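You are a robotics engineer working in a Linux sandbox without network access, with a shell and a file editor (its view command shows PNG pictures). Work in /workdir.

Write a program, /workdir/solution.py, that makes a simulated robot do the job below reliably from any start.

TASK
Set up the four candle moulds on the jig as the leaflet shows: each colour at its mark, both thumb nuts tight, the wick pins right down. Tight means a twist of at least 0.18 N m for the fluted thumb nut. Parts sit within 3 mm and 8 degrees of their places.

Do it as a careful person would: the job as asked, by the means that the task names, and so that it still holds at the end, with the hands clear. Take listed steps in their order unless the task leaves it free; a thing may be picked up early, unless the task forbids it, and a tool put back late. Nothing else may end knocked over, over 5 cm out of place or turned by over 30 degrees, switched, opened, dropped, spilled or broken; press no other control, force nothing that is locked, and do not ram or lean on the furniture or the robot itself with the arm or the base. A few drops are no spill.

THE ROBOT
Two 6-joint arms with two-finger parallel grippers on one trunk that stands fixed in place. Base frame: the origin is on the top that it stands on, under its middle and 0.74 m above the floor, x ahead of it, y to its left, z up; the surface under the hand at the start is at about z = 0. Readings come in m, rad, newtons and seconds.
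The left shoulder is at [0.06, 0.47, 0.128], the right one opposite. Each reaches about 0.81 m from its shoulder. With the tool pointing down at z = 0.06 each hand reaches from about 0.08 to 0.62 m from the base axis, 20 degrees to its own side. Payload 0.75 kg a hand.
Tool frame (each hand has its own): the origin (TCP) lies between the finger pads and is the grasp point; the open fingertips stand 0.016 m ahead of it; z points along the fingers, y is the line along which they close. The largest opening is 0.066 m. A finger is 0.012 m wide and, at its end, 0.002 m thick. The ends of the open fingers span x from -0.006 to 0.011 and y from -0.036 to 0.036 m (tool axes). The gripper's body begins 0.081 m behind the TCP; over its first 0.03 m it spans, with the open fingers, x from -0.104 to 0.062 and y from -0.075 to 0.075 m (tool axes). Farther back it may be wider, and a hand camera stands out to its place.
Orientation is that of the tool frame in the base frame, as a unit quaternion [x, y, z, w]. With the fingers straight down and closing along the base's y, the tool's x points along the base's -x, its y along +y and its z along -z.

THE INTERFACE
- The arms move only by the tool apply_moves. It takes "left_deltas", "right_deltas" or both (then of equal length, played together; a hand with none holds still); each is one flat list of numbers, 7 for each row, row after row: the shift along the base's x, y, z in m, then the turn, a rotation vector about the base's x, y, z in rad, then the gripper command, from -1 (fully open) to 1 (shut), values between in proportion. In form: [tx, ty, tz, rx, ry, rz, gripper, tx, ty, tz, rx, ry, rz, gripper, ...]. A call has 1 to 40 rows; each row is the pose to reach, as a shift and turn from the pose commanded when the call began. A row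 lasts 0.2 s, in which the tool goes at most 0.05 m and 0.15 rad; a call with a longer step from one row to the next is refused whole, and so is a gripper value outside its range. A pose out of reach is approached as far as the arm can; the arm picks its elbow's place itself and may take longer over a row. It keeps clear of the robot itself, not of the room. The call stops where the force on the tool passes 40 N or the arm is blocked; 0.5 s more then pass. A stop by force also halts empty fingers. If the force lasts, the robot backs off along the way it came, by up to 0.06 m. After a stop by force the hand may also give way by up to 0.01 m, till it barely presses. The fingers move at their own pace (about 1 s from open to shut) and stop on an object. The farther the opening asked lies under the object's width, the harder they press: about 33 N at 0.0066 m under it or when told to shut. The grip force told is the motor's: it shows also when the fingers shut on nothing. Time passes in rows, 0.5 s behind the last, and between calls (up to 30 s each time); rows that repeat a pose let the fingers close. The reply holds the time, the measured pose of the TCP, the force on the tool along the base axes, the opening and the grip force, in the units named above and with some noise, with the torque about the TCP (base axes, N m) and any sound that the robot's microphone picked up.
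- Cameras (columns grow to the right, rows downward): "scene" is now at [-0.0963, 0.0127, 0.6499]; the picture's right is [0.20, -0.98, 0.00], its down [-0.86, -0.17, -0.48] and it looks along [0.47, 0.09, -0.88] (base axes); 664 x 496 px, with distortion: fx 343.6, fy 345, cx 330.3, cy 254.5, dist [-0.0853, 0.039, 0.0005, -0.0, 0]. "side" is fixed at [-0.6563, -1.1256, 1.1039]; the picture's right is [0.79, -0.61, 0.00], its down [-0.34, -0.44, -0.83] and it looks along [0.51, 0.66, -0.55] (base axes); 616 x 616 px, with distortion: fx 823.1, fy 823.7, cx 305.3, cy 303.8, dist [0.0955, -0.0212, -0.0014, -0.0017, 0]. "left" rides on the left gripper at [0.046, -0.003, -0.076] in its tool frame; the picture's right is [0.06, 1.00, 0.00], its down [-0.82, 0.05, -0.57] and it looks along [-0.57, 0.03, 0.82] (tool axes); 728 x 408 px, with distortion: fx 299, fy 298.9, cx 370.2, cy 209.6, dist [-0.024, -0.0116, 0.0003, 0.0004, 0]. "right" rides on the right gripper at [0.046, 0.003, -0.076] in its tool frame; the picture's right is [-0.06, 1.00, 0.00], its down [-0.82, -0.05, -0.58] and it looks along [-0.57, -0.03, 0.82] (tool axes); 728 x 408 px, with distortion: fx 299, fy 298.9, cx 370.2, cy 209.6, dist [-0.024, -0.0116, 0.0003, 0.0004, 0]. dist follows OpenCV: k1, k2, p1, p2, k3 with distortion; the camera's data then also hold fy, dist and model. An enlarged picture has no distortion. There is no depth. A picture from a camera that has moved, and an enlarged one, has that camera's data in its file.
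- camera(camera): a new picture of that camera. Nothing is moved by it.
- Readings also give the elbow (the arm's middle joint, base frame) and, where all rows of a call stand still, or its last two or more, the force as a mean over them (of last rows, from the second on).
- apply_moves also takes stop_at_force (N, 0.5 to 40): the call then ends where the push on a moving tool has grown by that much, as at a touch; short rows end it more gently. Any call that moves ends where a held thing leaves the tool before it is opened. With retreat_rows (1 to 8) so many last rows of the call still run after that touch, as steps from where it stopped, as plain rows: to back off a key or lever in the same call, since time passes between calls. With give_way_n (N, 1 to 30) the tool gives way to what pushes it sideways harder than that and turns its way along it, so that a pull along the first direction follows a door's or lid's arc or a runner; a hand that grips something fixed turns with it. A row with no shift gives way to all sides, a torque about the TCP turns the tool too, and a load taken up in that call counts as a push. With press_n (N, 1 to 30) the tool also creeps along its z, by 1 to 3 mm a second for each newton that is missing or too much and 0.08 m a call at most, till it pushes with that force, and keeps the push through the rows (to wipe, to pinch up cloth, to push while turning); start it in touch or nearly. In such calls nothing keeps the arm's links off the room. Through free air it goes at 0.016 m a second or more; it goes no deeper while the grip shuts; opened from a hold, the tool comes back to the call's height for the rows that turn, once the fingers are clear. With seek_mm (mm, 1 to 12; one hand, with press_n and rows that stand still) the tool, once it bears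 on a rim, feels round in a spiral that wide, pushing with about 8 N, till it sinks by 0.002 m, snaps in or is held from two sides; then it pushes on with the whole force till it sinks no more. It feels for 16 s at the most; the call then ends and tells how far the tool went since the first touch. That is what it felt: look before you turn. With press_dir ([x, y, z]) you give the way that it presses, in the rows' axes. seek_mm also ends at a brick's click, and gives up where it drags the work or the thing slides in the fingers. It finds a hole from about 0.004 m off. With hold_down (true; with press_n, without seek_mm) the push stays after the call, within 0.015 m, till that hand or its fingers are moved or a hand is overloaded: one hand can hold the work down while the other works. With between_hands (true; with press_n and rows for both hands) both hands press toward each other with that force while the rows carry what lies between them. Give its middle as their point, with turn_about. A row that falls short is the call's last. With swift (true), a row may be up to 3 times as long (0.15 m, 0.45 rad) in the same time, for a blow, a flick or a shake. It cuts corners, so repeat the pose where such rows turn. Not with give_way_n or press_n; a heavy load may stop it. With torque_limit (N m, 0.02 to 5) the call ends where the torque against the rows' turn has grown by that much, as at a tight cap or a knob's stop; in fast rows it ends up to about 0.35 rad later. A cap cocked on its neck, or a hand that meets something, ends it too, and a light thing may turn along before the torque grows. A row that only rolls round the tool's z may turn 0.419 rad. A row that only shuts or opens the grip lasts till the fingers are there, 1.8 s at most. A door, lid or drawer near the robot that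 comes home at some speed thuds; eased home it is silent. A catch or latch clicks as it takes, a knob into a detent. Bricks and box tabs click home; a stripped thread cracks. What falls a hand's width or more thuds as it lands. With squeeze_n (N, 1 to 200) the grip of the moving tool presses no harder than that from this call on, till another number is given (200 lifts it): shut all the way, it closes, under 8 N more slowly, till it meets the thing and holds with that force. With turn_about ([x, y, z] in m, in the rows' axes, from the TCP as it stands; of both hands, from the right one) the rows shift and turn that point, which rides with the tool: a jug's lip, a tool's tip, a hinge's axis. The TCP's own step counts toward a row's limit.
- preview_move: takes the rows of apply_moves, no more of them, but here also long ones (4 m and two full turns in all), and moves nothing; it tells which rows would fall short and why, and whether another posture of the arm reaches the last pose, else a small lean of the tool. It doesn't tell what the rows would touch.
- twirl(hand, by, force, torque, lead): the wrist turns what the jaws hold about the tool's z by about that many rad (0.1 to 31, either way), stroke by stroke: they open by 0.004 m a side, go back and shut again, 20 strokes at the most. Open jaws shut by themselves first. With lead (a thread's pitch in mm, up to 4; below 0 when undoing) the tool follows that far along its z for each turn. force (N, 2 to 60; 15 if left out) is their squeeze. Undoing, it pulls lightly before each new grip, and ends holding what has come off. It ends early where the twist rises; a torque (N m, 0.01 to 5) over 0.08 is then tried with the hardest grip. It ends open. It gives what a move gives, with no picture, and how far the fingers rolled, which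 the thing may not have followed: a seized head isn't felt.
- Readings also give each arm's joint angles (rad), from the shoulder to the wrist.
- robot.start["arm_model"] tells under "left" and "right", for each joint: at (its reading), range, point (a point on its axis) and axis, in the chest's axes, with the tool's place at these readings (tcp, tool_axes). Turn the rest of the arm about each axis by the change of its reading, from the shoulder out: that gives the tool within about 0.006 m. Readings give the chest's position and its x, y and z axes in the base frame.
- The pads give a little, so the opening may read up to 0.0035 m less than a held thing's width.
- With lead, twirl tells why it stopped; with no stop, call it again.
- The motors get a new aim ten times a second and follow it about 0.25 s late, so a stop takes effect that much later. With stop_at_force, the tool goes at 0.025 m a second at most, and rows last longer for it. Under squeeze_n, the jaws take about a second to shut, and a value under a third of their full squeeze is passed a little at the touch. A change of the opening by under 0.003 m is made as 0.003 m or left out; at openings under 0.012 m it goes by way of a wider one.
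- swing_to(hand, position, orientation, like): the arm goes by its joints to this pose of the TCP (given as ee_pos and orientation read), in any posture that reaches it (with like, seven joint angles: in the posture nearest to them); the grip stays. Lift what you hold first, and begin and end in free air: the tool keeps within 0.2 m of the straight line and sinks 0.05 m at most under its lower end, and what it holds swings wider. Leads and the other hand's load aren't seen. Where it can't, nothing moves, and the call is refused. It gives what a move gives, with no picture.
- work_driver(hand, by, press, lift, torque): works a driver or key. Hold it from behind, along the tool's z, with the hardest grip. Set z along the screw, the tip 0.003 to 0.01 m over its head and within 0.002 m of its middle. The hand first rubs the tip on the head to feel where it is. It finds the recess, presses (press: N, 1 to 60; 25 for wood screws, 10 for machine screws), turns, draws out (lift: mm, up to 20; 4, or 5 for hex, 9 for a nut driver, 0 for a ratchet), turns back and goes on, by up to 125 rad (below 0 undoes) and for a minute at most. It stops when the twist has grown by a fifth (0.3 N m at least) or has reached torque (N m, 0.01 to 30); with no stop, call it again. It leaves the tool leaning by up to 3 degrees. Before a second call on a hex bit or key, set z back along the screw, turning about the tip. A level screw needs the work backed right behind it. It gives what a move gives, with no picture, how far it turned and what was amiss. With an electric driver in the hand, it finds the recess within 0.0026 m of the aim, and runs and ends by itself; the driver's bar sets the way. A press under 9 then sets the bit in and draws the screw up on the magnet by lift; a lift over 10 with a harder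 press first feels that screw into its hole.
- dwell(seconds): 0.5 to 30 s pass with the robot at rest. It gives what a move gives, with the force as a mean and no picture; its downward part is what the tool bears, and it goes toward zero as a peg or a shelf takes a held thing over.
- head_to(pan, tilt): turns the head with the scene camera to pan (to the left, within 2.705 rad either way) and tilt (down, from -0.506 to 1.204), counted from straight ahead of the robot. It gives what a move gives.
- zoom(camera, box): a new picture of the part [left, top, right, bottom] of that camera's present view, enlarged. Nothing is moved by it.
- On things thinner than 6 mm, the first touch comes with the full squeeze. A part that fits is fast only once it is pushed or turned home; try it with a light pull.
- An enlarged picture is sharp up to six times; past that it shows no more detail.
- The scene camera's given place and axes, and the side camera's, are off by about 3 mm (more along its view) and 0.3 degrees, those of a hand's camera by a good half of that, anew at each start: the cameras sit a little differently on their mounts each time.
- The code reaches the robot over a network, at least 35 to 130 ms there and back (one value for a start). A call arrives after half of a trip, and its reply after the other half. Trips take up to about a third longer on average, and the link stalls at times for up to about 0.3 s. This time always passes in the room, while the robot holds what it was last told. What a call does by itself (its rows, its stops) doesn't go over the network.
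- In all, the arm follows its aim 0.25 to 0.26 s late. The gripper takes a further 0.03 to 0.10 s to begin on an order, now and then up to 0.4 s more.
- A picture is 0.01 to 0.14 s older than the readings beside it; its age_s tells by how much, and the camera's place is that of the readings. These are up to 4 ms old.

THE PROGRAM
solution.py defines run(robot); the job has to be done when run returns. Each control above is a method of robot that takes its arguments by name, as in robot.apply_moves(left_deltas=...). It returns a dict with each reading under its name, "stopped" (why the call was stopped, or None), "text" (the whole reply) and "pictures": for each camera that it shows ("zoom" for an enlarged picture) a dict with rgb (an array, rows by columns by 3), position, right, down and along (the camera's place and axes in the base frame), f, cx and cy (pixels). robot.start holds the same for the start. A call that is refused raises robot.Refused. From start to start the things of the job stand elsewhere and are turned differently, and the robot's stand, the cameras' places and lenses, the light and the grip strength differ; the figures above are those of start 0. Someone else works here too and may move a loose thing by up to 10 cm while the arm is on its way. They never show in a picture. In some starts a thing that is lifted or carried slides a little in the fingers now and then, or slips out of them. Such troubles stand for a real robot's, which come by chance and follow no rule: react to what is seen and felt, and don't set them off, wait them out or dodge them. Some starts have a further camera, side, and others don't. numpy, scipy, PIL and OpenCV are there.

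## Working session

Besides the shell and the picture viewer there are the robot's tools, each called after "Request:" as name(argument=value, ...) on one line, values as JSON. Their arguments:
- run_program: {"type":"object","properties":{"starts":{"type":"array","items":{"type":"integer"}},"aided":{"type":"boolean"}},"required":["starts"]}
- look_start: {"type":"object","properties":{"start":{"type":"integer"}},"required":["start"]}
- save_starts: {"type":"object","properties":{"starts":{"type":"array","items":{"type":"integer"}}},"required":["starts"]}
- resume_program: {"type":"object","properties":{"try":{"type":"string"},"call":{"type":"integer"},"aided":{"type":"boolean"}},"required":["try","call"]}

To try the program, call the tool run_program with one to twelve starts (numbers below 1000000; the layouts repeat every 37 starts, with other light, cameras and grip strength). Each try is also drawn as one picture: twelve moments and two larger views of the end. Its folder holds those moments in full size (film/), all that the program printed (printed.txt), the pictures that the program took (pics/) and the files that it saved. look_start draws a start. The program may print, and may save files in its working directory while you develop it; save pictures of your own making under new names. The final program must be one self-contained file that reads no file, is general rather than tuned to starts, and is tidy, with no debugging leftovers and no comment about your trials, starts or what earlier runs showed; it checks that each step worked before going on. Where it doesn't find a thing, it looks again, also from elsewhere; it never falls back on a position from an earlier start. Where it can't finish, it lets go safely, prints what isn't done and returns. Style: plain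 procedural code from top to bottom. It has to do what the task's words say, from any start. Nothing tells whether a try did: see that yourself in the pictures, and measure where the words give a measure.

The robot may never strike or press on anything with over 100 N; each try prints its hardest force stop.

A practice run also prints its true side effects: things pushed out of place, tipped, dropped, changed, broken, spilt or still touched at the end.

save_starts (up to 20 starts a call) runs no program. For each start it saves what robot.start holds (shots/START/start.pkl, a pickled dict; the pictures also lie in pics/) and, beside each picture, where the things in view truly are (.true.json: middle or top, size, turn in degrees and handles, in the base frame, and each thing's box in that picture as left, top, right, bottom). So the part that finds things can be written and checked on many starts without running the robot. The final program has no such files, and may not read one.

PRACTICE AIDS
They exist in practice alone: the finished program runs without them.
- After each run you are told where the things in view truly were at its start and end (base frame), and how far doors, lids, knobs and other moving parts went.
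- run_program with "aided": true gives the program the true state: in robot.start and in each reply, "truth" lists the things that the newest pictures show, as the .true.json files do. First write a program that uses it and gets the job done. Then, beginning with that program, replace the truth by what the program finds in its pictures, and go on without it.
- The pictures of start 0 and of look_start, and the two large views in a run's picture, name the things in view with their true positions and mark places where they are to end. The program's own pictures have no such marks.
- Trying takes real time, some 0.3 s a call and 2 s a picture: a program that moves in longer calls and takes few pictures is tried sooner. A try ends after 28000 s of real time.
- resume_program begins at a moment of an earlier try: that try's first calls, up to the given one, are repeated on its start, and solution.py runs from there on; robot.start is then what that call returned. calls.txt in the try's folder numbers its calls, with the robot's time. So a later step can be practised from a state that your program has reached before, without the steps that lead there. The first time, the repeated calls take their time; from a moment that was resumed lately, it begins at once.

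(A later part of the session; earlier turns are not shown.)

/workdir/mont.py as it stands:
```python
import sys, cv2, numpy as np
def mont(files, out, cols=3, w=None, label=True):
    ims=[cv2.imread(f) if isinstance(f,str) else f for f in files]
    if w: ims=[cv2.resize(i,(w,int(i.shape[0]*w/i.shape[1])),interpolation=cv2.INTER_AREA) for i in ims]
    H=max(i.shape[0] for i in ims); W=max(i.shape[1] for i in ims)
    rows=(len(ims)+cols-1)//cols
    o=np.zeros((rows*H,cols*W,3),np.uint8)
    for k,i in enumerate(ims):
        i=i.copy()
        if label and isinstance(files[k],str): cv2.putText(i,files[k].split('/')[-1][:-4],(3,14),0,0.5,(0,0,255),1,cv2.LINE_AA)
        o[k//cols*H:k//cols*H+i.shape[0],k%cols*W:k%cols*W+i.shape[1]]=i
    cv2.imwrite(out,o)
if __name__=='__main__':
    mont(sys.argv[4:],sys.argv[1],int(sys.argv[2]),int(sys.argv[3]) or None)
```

View /workdir/pics/a.png

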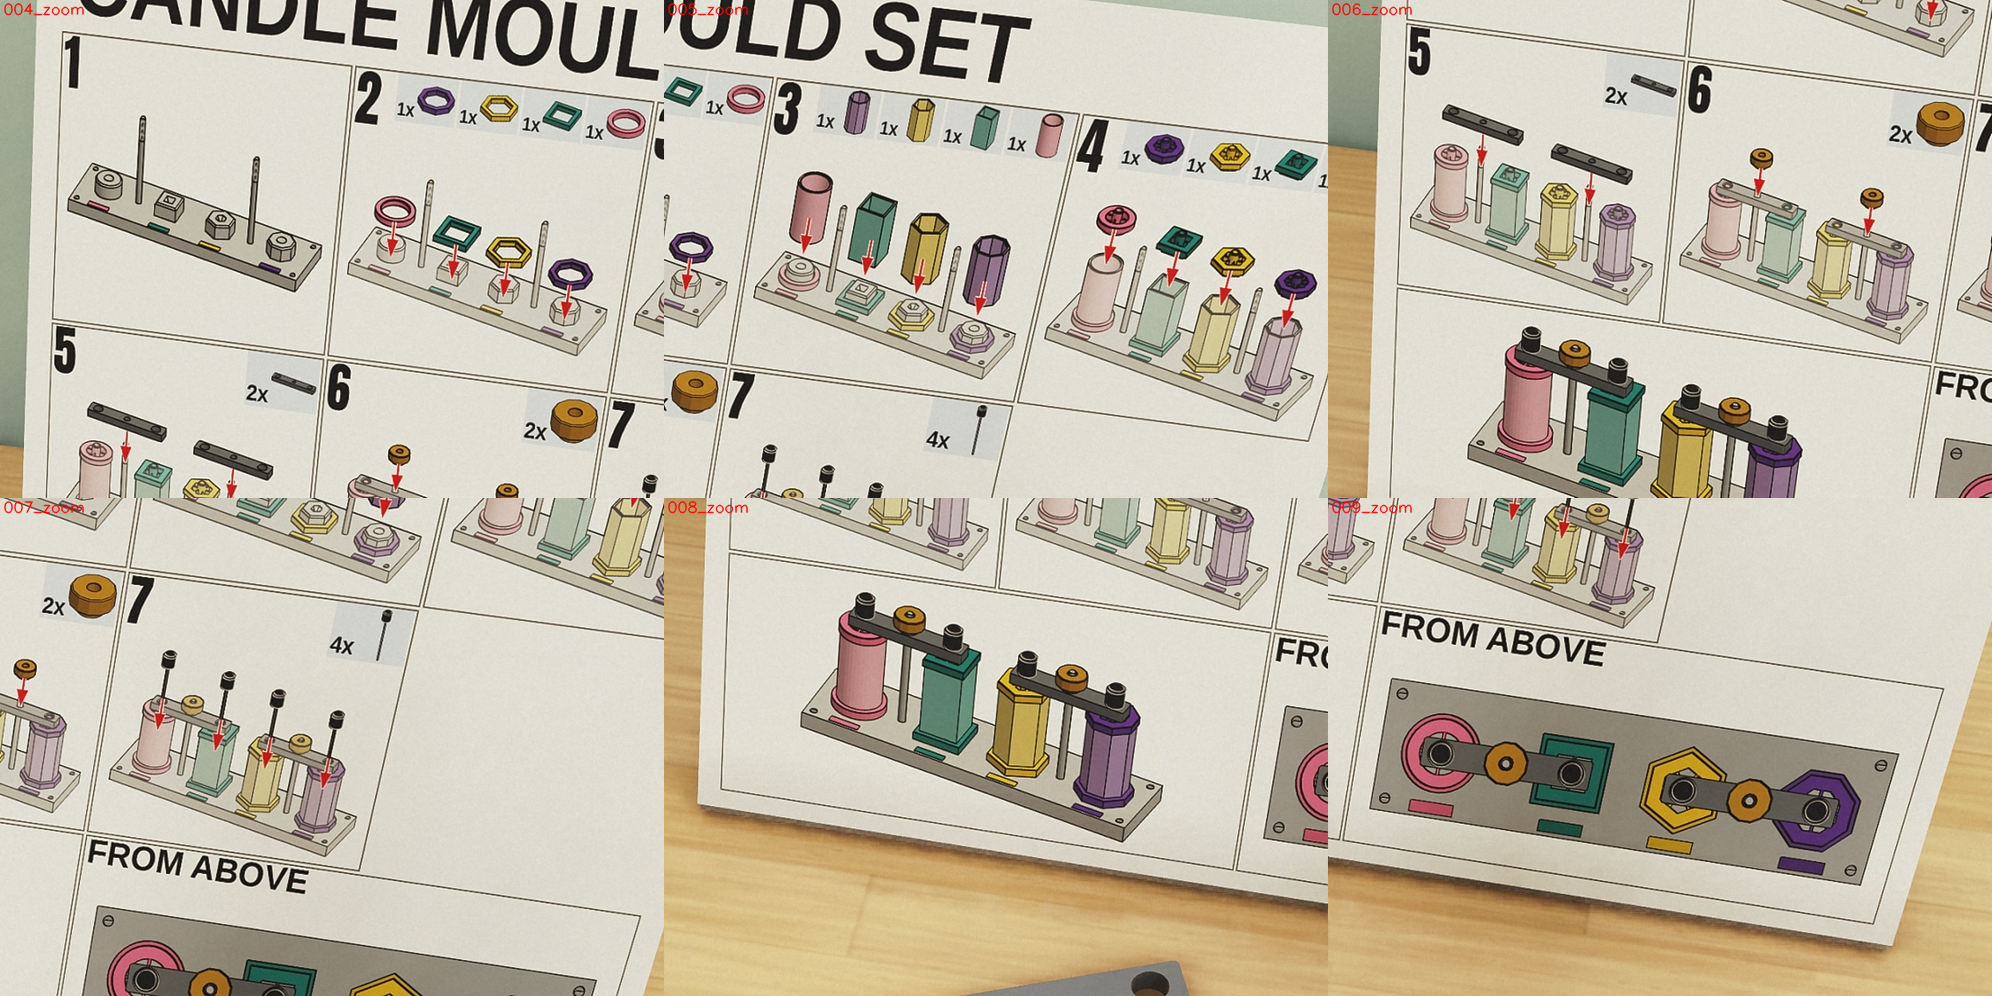

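View /workdir/pics/b.png

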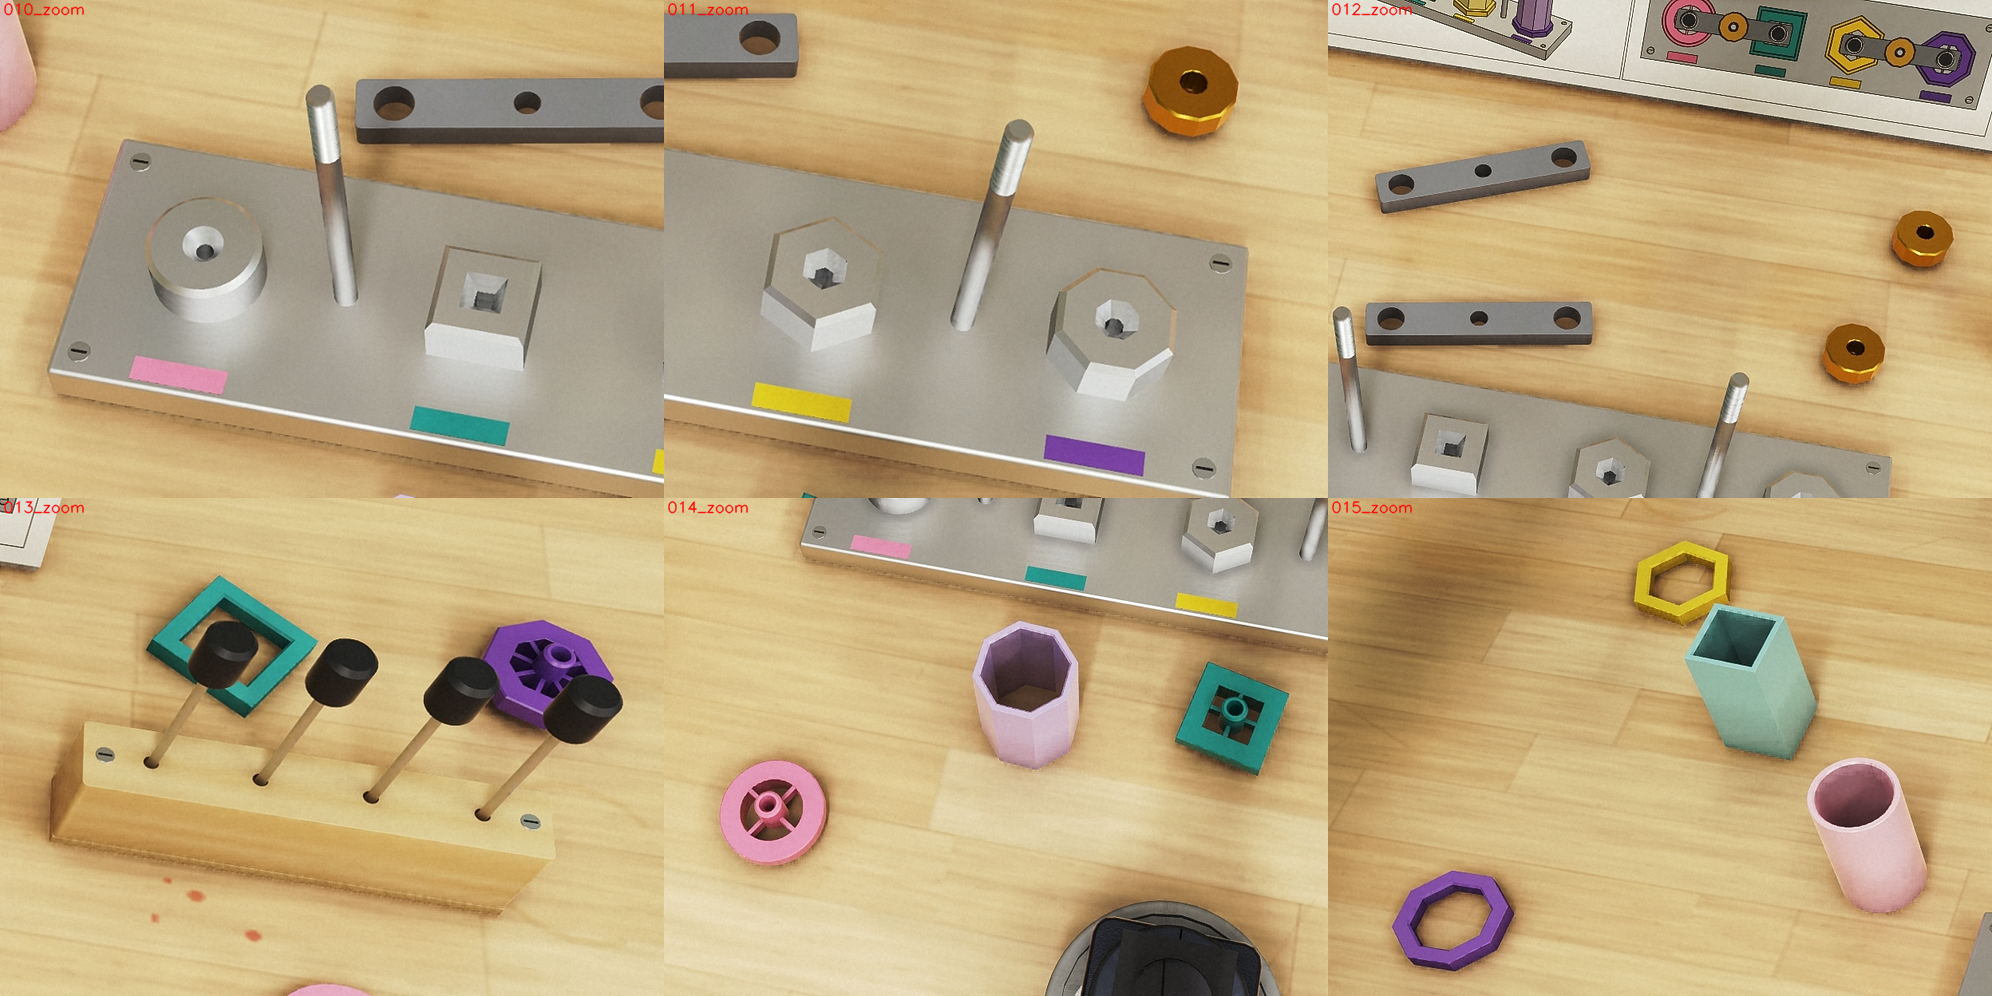

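```bash
cd /workdir; python3 -c "
import json,glob,collections,pickle,numpy as np
D=collections.defaultdict(list)
for s in range(20):
    seen={}
    for f in glob.glob(f'shots/{s}/pics/*.true.json'):
        for t in json.load(open(f))['things']:
            seen[(t['name'],tuple(t.get('centre',t.get('top',[]))))]=t
    for k,t in seen.items(): D[k[0]].append((s,t))
    d=pickle.load(open(f'shots/{s}/start.pkl','rb')); p=d['pictures']
    print(s,len(seen),list(p),p['scene']['position'],p['scene']['f'],p['left']['f'],p['left']['rgb'].shape,d['head pan, tilt'],d['left_ee_pos'],d['right_ee_pos'],d['arm_model']['left']['point'][1],d['chest position'])
for n,l in D.items():
    c=np.array([t['centre'] for s,t in l])
    print(n,len(l),c.min(0),c.max(0),set(tuple(t['size']) for s,t in l), set(t['tilt'] for s,t in l))
t=[t for s,t in D['wick pin']]
print([(x['centre'][:2],x['yaw']) for x in t[::4]])
"
```

```text
0 16 ['scene', 'right', 'left', 'side'] [-0.0963  0.0127  0.6499] 343.6 299.0 (408, 728, 3) [0.197, 1.073] [0.3498, 0.3244, 0.2714] [0.2892, -0.0286, 0.2695] [0.06, 0.47, 0.0] [0.0002, -0.0001, 0.128]
1 16 ['scene', 'right', 'left', 'side'] [-0.0941 -0.0015  0.6509] 353.0 299.0 (408, 728, 3) [-0.023, 1.058] [0.3235, 0.1447, 0.2708] [0.3119, -0.168, 0.271] [0.06, 0.47, 0.0] [-0.0001, 0.0001, 0.128]
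2 16 ['scene', 'right', 'left', 'side'] [-0.0903 -0.016   0.6569] 291.8 299.0 (408, 728, 3) [-0.227, 0.969] [0.3008, 0.4701, 0.3226] [0.3223, -0.4747, 0.3268] [0.06, 0.47, 0.0] [-0.0, -0.0002, 0.1279]
3 16 ['scene', 'right', 'left', 'side'] [-0.0891 -0.0042  0.6564] 278.8 299.0 (408, 728, 3) [-0.059, 0.977] [0.3304, 0.1295, 0.2704] [0.2724, -0.0983, 0.2939] [0.06, 0.47, 0.0] [0.0001, -0.0002, 0.128]
4 16 ['scene', 'right', 'left', 'side'] [-0.1008  0.0157  0.6464] 352.2 299.0 (408, 728, 3) [0.258, 1.127] [0.293, 0.1991, 0.2708] [0.2884, -0.0357, 0.2689] [0.06, 0.47, 0.0] [0.0001, -0.0001, 0.128]
5 16 ['scene', 'right', 'left', 'side'] [-0.0934  0.0011  0.6514] 288.7 299.0 (408, 728, 3) [0.017, 1.049] [0.2833, 0.0631, 0.27] [0.293, -0.1997, 0.2716] [0.06, 0.47, 0.0] [0.0001, -0.0002, 0.1281]
6 16 ['scene', 'right', 'left', 'side'] [-0.0912  0.0272  0.66  ] 337.4 299.0 (408, 728, 3) [0.375, 0.927] [0.2896, 0.3704, 0.2722] [0.3004, -0.4701, 0.3265] [0.06, 0.47, 0.0] [-0.0001, 0.0, 0.1281]
7 16 ['scene', 'right', 'left', 'side'] [-0.091   0.0057  0.6543] 265.7 299.0 (408, 728, 3) [0.082, 1.007] [0.2796, 0.0779, 0.2703] [0.3058, -0.1789, 0.2972] [0.06, 0.47, 0.0] [0.0001, 0.0, 0.1279]
8 16 ['scene', 'right', 'left', 'side'] [-0.0957  0.0032  0.6494] 309.7 299.0 (408, 728, 3) [0.049, 1.08] [0.2856, 0.0517, 0.2689] [0.2881, -0.2062, 0.2971] [0.06, 0.47, 0.0] [0.0001, 0.0001, 0.128]
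9 16 ['scene', 'right', 'left', 'side'] [-0.0926 -0.0063  0.6526] 370.6 299.0 (408, 728, 3) [-0.094, 1.031] [0.2879, 0.0397, 0.2692] [0.3362, -0.2487, 0.2715] [0.06, 0.47, 0.0] [0.0001, 0.0002, 0.128]
10 16 ['scene', 'right', 'left', 'side'] [-0.0988  0.0219  0.65  ] 337.6 299.0 (408, 728, 3) [0.344, 1.072] [0.3054, 0.385, 0.356] [0.3006, -0.4698, 0.326] [0.06, 0.47, 0.0] [-0.0001, -0.0, 0.128]
11 16 ['scene', 'right', 'left', 'side'] [-0.0939 -0.001   0.651 ] 322.3 299.0 (408, 728, 3) [-0.016, 1.056] [0.3101, 0.1717, 0.2712] [0.3263, -0.1374, 0.2705] [0.06, 0.47, 0.0] [0.0001, -0.0, 0.1279]
12 16 ['scene', 'right', 'left', 'side'] [-0.0884 -0.0062  0.6574] 334.6 299.0 (408, 728, 3) [-0.087, 0.963] [0.3002, 0.4702, 0.3116] [0.3108, -0.2804, 0.3161] [0.06, 0.47, 0.0] [-0.0002, 0.0001, 0.128]
13 16 ['scene', 'right', 'left', 'side'] [-0.1036  0.0198  0.6452] 307.1 299.0 (408, 728, 3) [0.337, 1.148] [0.3233, 0.4672, 0.308] [0.3003, -0.4697, 0.3259] [0.06, 0.47, 0.0] [0.0, 0.0, 0.1281]
14 16 ['scene', 'right', 'left', 'side'] [-0.0905  0.0037  0.6547] 313.0 299.0 (408, 728, 3) [0.052, 1.002] [0.2803, 0.0763, 0.2693] [0.3074, -0.1761, 0.2715] [0.06, 0.47, 0.0] [0.0, 0.0001, 0.1278]
15 16 ['scene', 'right', 'left', 'side'] [-0.0903  0.0029  0.6549] 309.7 299.0 (408, 728, 3) [0.04, 0.998] [0.2729, 0.0997, 0.2905] [0.2634, -0.122, 0.309] [0.06, 0.47, 0.0] [-0.0001, -0.0001, 0.128]
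16 16 ['scene', 'right', 'left', 'side'] [-0.1038  0.0092  0.6429] 341.8 299.0 (408, 728, 3) [0.161, 1.187] [0.307, 0.1778, 0.3039] [0.3357, -0.114, 0.2701] [0.06, 0.47, 0.0] [-0.0, 0.0001, 0.128]
17 16 ['scene', 'right', 'left', 'side'] [-0.0884  0.0065  0.6575] 347.8 299.0 (408, 728, 3) [0.091, 0.962] [0.3269, 0.1382, 0.2702] [0.3329, -0.1208, 0.2704] [0.06, 0.47, 0.0] [0.0, -0.0001, 0.1281]
18 16 ['scene', 'right', 'left', 'side'] [-0.091   0.0091  0.6547] 313.6 299.0 (408, 728, 3) [0.131, 1.002] [0.3231, 0.1452, 0.2709] [0.3296, -0.1303, 0.2703] [0.06, 0.47, 0.0] [-0.0001, 0.0001, 0.1281]
19 16 ['scene', 'right', 'left', 'side'] [-0.0893  0.0023  0.6559] 328.6 299.0 (408, 728, 3) [0.031, 0.983] [0.297, 0.1933, 0.2718] [0.3352, -0.1153, 0.2695] [0.06, 0.47, 0.0] [-0.0, -0.0002, 0.1279]
round mould seal 20 [ 0.036 -0.532  0.004] [0.543 0.129 0.004] {(0.053, 0.053, 0.008)} {0}
round mould tube 20 [ 0.099 -0.011  0.035] [0.609 0.646 0.035] {(0.044, 0.044, 0.07)} {0}
round centring cap 20 [ 0.041 -0.087  0.012] [0.568 0.688 0.012] {(0.047, 0.047, 0.023)} {0}
wick pin 80 [ 0.376 -0.471  0.058] [ 0.426 -0.051  0.058] {(0.018, 0.018, 0.108)} {2}
square mould seal 20 [ 0.019 -0.494  0.004] [0.551 0.105 0.004] {(0.048, 0.048, 0.008)} {0}
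square mould tube 20 [0.122 0.11  0.019] [0.581 0.559 0.035] {(0.039, 0.039, 0.07)} {0, 90}
square centring cap 20 [ 0.126 -0.107  0.012] [0.572 0.591 0.012] {(0.042, 0.042, 0.023)} {0}
hexagonal mould seal 20 [0.127 0.025 0.004] [0.565 0.673 0.004] {(0.052, 0.06, 0.008)} {0}
hexagonal mould tube 20 [ 0.08  -0.043  0.035] [0.615 0.525 0.035] {(0.043, 0.049, 0.07)} {0}
hexagonal centring cap 20 [ 0.048 -0.488  0.012] [0.564 0.018 0.012] {(0.046, 0.053, 0.023)} {0}
octagonal mould seal 20 [ 0.104 -0.07   0.004] [0.556 0.502 0.004] {(0.053, 0.053, 0.008)} {0}
octagonal mould tube 20 [0.118 0.016 0.035] [0.52  0.484 0.035] {(0.044, 0.044, 0.07)} {0}
octagonal centring cap 20 [ 0.112 -0.366  0.012] [0.612 0.083 0.012] {(0.047, 0.047, 0.023)} {0}
[([0.376, -0.201], -90.0), ([0.426, -0.251], -90.0), ([0.426, -0.351], -90.0), ([0.376, -0.301], -90.0), ([0.426, -0.151], -90.0), ([0.426, -0.251], -90.0), ([0.426, -0.051], -90.0), ([0.426, -0.251], -90.0), ([0.376, -0.301], -90.0), ([0.426, -0.351], -90.0), ([0.426, -0.051], -90.0), ([0.426, -0.201], -90.0), ([0.426, -0.251], -90.0), ([0.376, -0.101], -90.0), ([0.426, -0.251], -90.0), ([0.426, -0.251], -90.0), ([0.376, -0.201], -90.0), ([0.426, -0.251], -90.0), ([0.376, -0.251], -90.0), ([0.426, -0.251], -90.0)]
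```

```bash
cd /workdir; python3 -c "
import json,glob
for s in range(20):
    for t in json.load(open(f'shots/{s}/pics/000_scene.true.json'))['things']:
        if t['tilt']>5: print(s,t)
"
python3 mont.py pics/a.png 3 0 shots/1[2-7]/pics/000_scene.png; python3 mont.py pics/b.png 3 0 shots/1[89]/pics/000_scene.png shots/1[89]/pics/000_side.png shots/1[0]/pics/000_side.png shots/6/pics/000_side.png
```

```text
13 {'name': 'square mould tube', 'centre': [0.174, 0.335, 0.019], 'size': [0.039, 0.039, 0.07], 'yaw': -55.0, 'tilt': 90, 'foot_top_z': [0.0, 0.039], 'box': [231, 205, 254, 233]}
```

View /workdir/pics/a.png

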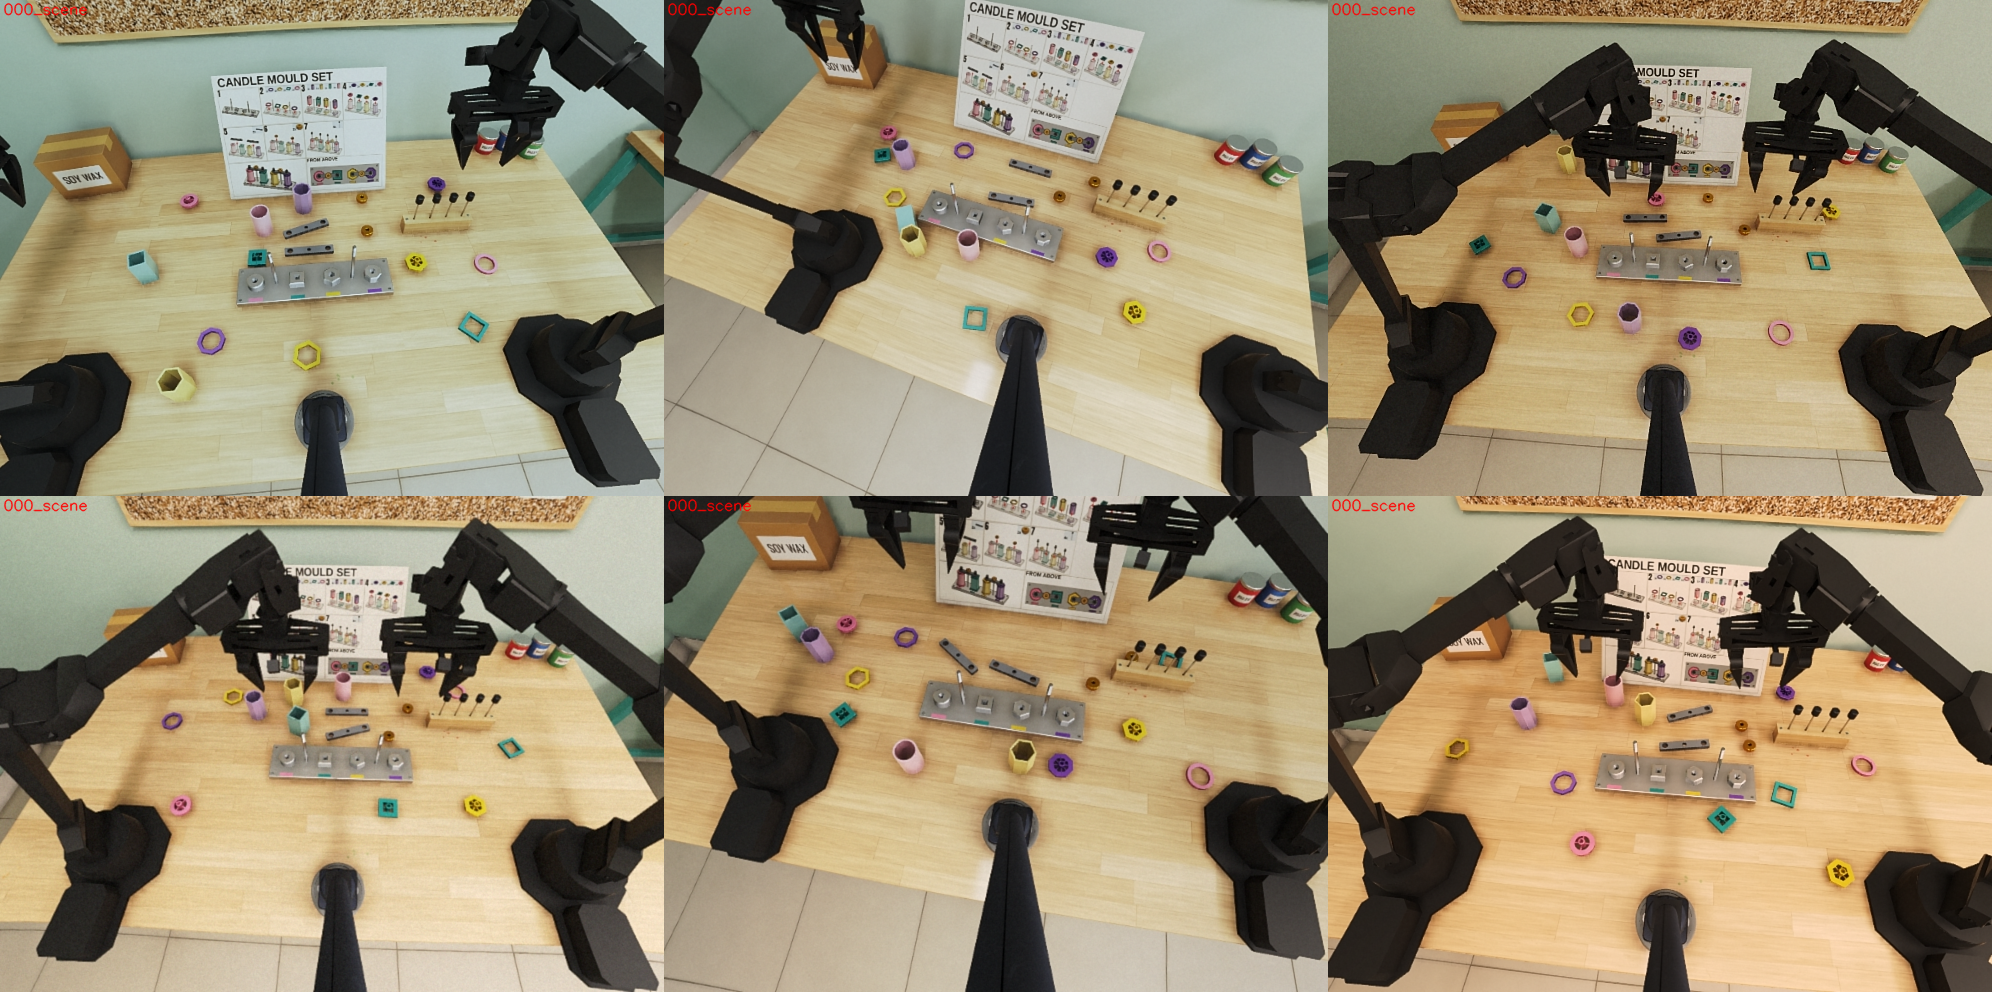

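View /workdir/pics/b.png

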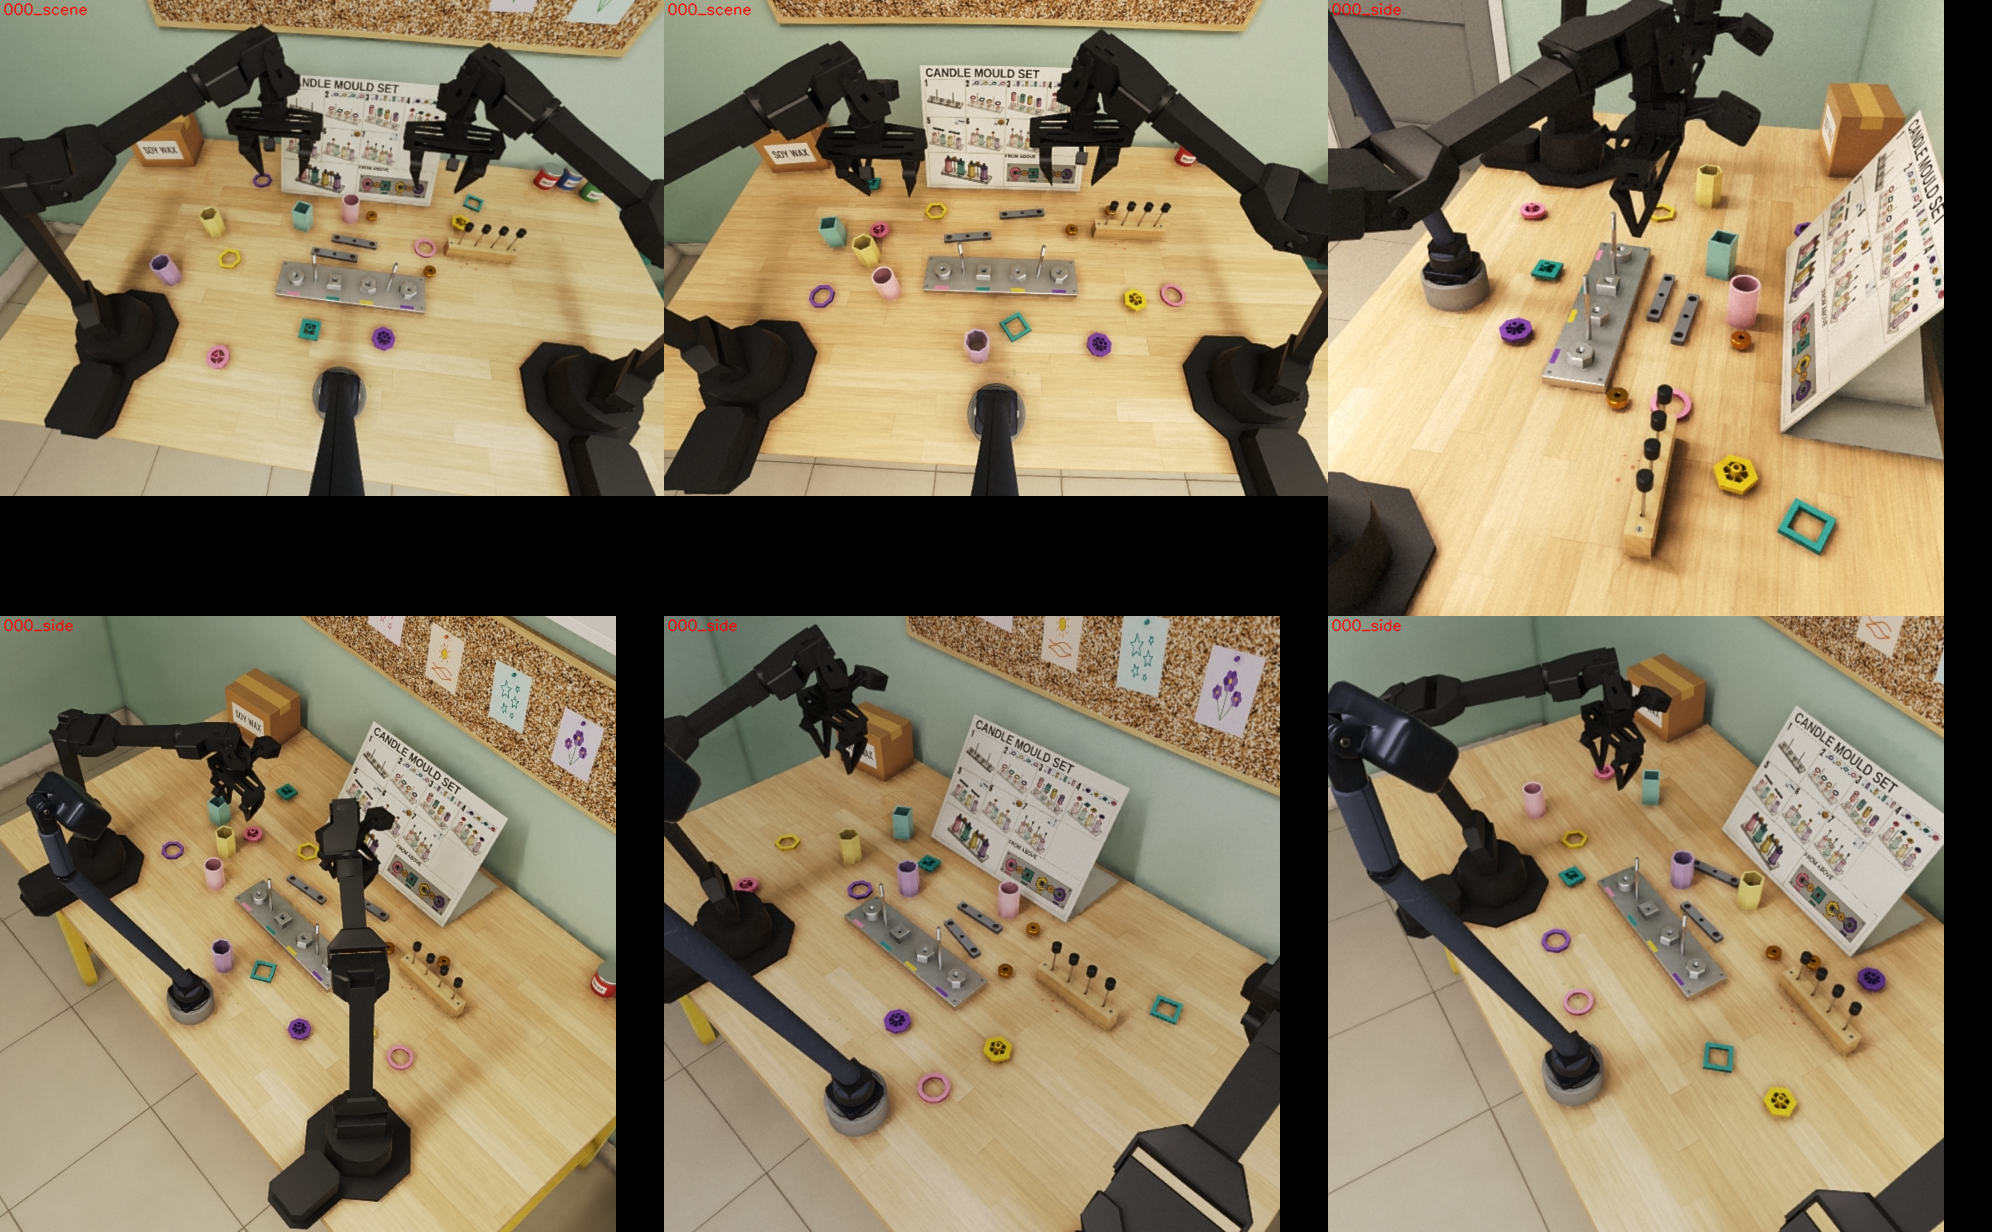

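```bash
cd /workdir; mkdir -p dev; cat > dev/xlib.py <<'EOF'
import numpy as np, cv2, pickle, time
from scipy.spatial.transform import Rotation as Rot
np.set_printoptions(precision=4, suppress=True, linewidth=200)
DOWN=np.diag([-1.,1,-1])
LOG=[]
S={}
def note(tag,r,**k):
    d={a:b for a,b in r.items() if a not in('pictures',)}
    d['tag']=tag; d.update(k); d['n']=S['n']
    d['cams']={c:{a:b for a,b in p.items() if a!='rgb'} for c,p in r['pictures'].items()}
    d['cmd']={h:(S['cmd'][h][0].copy(),S['cmd'][h][1].copy()) for h in S['cmd']}
    LOG.append(d)
def call(name,tag='',**k):
    S['n']+=1
    r=getattr(S['robot'],name)(**k)
    if 'left_ee_pos' in r: S['r']=r
    note(tag or name,r)
    return r
def begin(robot):
    S['robot']=robot; S['r']=robot.start; S['n']=0
    S['cmd']={h:pose(h) for h in('left','right')}; S['g']={'left':-1,'right':-1}
    note('start',robot.start)
def pose(h):
    return np.array(S['r'][h+'_ee_pos']),Rot.from_quat(S['r'][h+'_orientation']).as_matrix()
def rz(d): return Rot.from_euler('z',d,degrees=True).as_matrix()
def ry(d): return Rot.from_euler('y',d,degrees=True).as_matrix()
def rx(d): return Rot.from_euler('x',d,degrees=True).as_matrix()
def go(h,p,R=None,g=None,step=0.04,hold=0,tag='go',**k):
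    p0,R0=S['cmd'][h]
    if R is None: R=R0
    if g is not None: S['g'][h]=g
    dp=np.array(p)-p0; w=Rot.from_matrix(R@R0.T).as_rotvec()
    n=int(max(1,np.ceil(np.linalg.norm(dp)/step),np.ceil(np.linalg.norm(w)/0.14)))
    rows=[list(dp*(i+1)/n)+list(w*(i+1)/n)+[S['g'][h]] for i in range(n)]
    rows+=[rows[-1]]*hold
    S['cmd'][h]=(np.array(p,float),R)
    r=call('apply_moves',tag,**{h+'_deltas':[float(v) for x in rows for v in x]},**k)
    if r['stopped']: print('STOP',r['stopped'])
    return r
def err(h):
    p,R=pose(h); p0,R0=S['cmd'][h]
    return (p-p0)*1000,np.degrees(Rot.from_matrix(R@R0.T).as_rotvec())
def proj(p, X):
    d=np.array(X)-p['position']
    x=d@p['right']/(d@p['along']); y=d@p['down']/(d@p['along'])
    k=p.get('dist',[0]*5); r=x*x+y*y; s=1+k[0]*r+k[1]*r*r
    return p['cx']+p['f']*x*s, p['cy']+p.get('fy',p['f'])*y*s
def zoom_at(cam,p,X,w,tag='zoom'):
    u,v=proj(p,X); H,W=p['rgb'].shape[:2]; hh=w*H/W
    l=np.clip(u-w/2,0,W-w); t=np.clip(v-hh/2,0,H-hh)
    return call('zoom',tag,camera=cam,box=[int(l),int(t),int(l+w),int(t+hh)])
def finish():
    pickle.dump(LOG,open('log.pkl','wb'))
EOF
cat > dev/e1.py <<'EOF'
def run(robot):
    begin(robot); t0=time.time()
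    sc=robot.start['pictures']['scene']
    go('right',[0.25,-0.45,0.27])
    h='left'
    go(h,[0.27,0.12,0.27],DOWN); go(h,[0.27,0.12,0.17],DOWN)
    print(err(h))
    for ax in range(3):
        for d in [1]*8+[-1]*12+[1]*4:
            p=S['cmd'][h][0].copy(); p[ax]+=d*0.001
            r=go(h,p); print(ax,d,*err(h),r[h+'_contact_force'],r[h+'_joint angles'])
    print('time',time.time()-t0)
    for k,(p,R) in enumerate([([0.27,0.12,0.17],DOWN),([0.27,0.04,0.17],DOWN),([0.27,-0.03,0.17],DOWN),([0.27,0.10,0.17],rz(-70)@DOWN),([0.27,0.10,0.17],rz(70)@DOWN),([0.27,0.10,0.17],rz(-160)@DOWN),([0.27,-0.03,0.17],rz(-70)@ry(-30)@DOWN),([0.2,0.1,0.17],ry(-25)@DOWN),([0.33,0.2,0.2],rz(-100)@DOWN)]):
        go(h,p,R,hold=2); print(k,*err(h),S['r'][h+'_joint angles'])
        call('camera',camera=h)
        call('zoom',camera=h,box=[182,40,546,244])
        if k in (0,3,4,6): zoom_at('scene',sc,np.array(p)+[0,0,0.05],170)
        if k in (0,3): zoom_at('side',robot.start['pictures']['side'],np.array(p)+[0,0,0.05],170)
    print('time',time.time()-t0)
    finish()
EOF
cat dev/xlib.py dev/e1.py > solution.py
```

```text
(no output)
```

Request:
run_program(starts=[0])

```text
start 0: the program ran to its end; ended at 89 s after 108 calls; force stops 0; side effects: none; picture: runs/003_start0/film.png
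truly, at the start (base frame, m): round mould seal middle [0.285, -0.281, 0.004], turned 40.0 degrees; round mould tube middle [0.304, 0.281, 0.035], turned -120.0 degrees; round centring cap middle [0.062, 0.192, 0.012], turned 61.0 degrees; wick pin middle [0.376, -0.201, 0.058], turned -90.0 degrees; square mould seal middle [0.468, -0.245, 0.004], turned -125.0 degrees; square mould tube middle [0.388, 0.373, 0.035], turned -93.0 degrees; square centring cap middle [0.149, -0.009, 0.012], turned -102.0 degrees; wick pin middle [0.376, -0.241, 0.058], turned -90.0 degrees; hexagonal mould seal middle [0.477, 0.457, 0.004], turned -72.0 degrees; hexagonal mould tube middle [0.117, 0.323, 0.035], turned -162.0 degrees; hexagonal centring cap middle [0.15, -0.26, 0.012], turned 178.0 degrees; wick pin middle [0.376, -0.281, 0.058], turned -90.0 degrees; octagonal mould seal middle [0.234, 0.487, 0.004], turned 46.0 degrees; octagonal mould tube middle [0.131, 0.086, 0.035], turned 87.0 degrees; octagonal centring cap middle [0.473, -0.366, 0.012], turned -22.0 degrees; wick pin middle [0.376, -0.321, 0.058], turned -90.0 degrees
truly, at the end (base frame, m): round mould seal middle [0.285, -0.281, 0.004], turned 40.0 degrees; round mould tube middle [0.304, 0.281, 0.035], turned -120.0 degrees; round centring cap middle [0.062, 0.192, 0.012], turned 61.0 degrees; wick pin middle [0.376, -0.201, 0.058], turned -90.0 degrees; square mould seal middle [0.468, -0.245, 0.004], turned -125.0 degrees; square mould tube middle [0.388, 0.373, 0.035], turned -93.0 degrees; square centring cap middle [0.149, -0.009, 0.012], turned -102.0 degrees; wick pin middle [0.376, -0.241, 0.058], turned -90.0 degrees; hexagonal mould seal middle [0.477, 0.457, 0.004], turned -72.0 degrees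; hexagonal mould tube middle [0.117, 0.323, 0.035], turned -162.0 degrees; hexagonal centring cap middle [0.15, -0.26, 0.012], turned 178.0 degrees; wick pin middle [0.376, -0.281, 0.058], turned -90.0 degrees; octagonal mould seal middle [0.234, 0.487, 0.004], turned 46.0 degrees; octagonal mould tube middle [0.131, 0.086, 0.035], turned 87.0 degrees; octagonal centring cap middle [0.473, -0.366, 0.012], turned -22.0 degrees; wick pin middle [0.376, -0.321, 0.058], turned -90.0 degrees
1.443, 1.037]
2 -1 [-1.8  0.4 -2.8] [0.3438 0.     0.1146] [2.0, -3.4, 3.4] [1.035, 0.175, 0.0, 1.532, -0.003, 1.44, 1.037]
2 -1 [-1.8  0.4 -1.9] [0.3438 0.     0.1146] [1.2, -2.0, 2.6] [1.035, 0.175, 0.0, 1.532, -0.003, 1.44, 1.037]
2 -1 [-1.6  0.1 -1.3] [ 0.3438 -0.1146  0.1146] [3.8, -6.3, 4.5] [1.035, 0.175, 0.0, 1.534, -0.003, 1.436, 1.037]
2 -1 [-1.3  0.1 -0.3] [ 0.3438 -0.1146  0.1146] [2.9, -4.8, 4.6] [1.035, 0.175, 0.0, 1.536, -0.003, 1.435, 1.037]
2 -1 [-1.2 -0.1 -0.1] [ 0.2292 -0.2292  0.1146] [2.8, -5.9, 5.6] [1.035, 0.175, 0.0, 1.538, -0.003, 1.431, 1.037]
2 -1 [-1.2 -0.2 -0.1] [ 0.1146 -0.2292  0.1146] [2.7, -5.2, 5.2] [1.035, 0.175, 0.0, 1.541, -0.003, 1.426, 1.037]
2 -1 [-1.1 -0.3  0.3] [ 0.1146 -0.2292  0.1146] [2.1, -5.2, 4.9] [1.035, 0.175, 0.0, 1.543, -0.003, 1.424, 1.037]
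2 -1 [-1.  -0.4  0.8] [ 0.1146 -0.2292  0.1146] [2.4, -5.3, 4.5] [1.035, 0.176, 0.0, 1.545, -0.003, 1.421, 1.037]
2 -1 [-1.  -0.2  1.4] [ 0.     -0.3438  0.1146] [3.9, -4.9, 4.2] [1.035, 0.176, 0.0, 1.545, -0.003, 1.419, 1.037]
2 -1 [-0.9 -0.5  1.6] [ 0.     -0.3438  0.1146] [2.3, -5.7, 5.6] [1.035, 0.176, 0.0, 1.548, -0.003, 1.415, 1.037]
2 1 [-1.  -0.4  0.4] [ 0.     -0.3438  0.1146] [1.1, -2.0, 2.8] [1.035, 0.176, 0.0, 1.548, -0.003, 1.415, 1.037]
2 1 [-1.  -0.3 -0.8] [ 0.     -0.3438  0.1146] [0.2, -1.1, 1.7] [1.035, 0.176, 0.0, 1.55, -0.003, 1.415, 1.037]
2 1 [-1.1 -0.2 -1.8] [ 0.1146 -0.2292  0.1146] [-0.6, 1.6, -1.6] [1.035, 0.176, 0.0, 1.55, -0.003, 1.415, 1.037]
2 1 [-1.1  0.4 -2.6] [ 0.2292 -0.2292  0.1146] [-1.4, 1.9, -1.3] [1.035, 0.176, 0.0, 1.55, -0.003, 1.419, 1.037]
time 139.68976974487305
0 [-1.1  0.4 -2.6] [ 0.2292 -0.2292  0.1146] [1.035, 0.176, 0.0, 1.548, -0.003, 1.419, 1.037]
1 [-2.5  1.3 -0.1] [ 0.     -0.3438  0.    ] [1.122, 0.417, 0.0, 1.182, -0.003, 1.541, 1.122]
2 [-1.9 -0.3 -0.4] [ 0.2292 -0.2292 -0.1146] [1.178, 0.754, 0.0, 0.602, -0.003, 1.785, 1.175]
3 [  0.3  -1.1 -11.7] [1.1731 1.276  0.1098] [1.051, 0.264, 0.0, 1.454, 0.009, 1.454, -0.171]
4 [ -1.1   2.  -10.4] [2.3744 0.4039 0.0497] [1.061, 0.258, 0.0, 1.459, -0.014, 1.463, 2.285]
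5 [-1.4  2.4 -6.2] [  1.3655   2.4162 -85.6483] [1.059, 0.258, 0.0, 1.445, -0.009, 1.48, 3.056]
6 [ -0.5 132.3  -6.2] [  15.6189  -38.7524 -170.2817] [1.052, 0.258, 0.0, 1.445, 0.0, 1.48, 3.056]
7 [70.1  2.4 -5.8] [-22.5946  14.723  113.3139] [1.051, 0.258, 0.0, 1.445, 0.0, 1.48, 3.058]
8 [70.   2.7 -0.7] [ 12.5071 -28.343  112.5605] [0.826, 0.442, 0.0, 1.114, -0.367, 1.864, 1.028]
time 212.06708478927612
```

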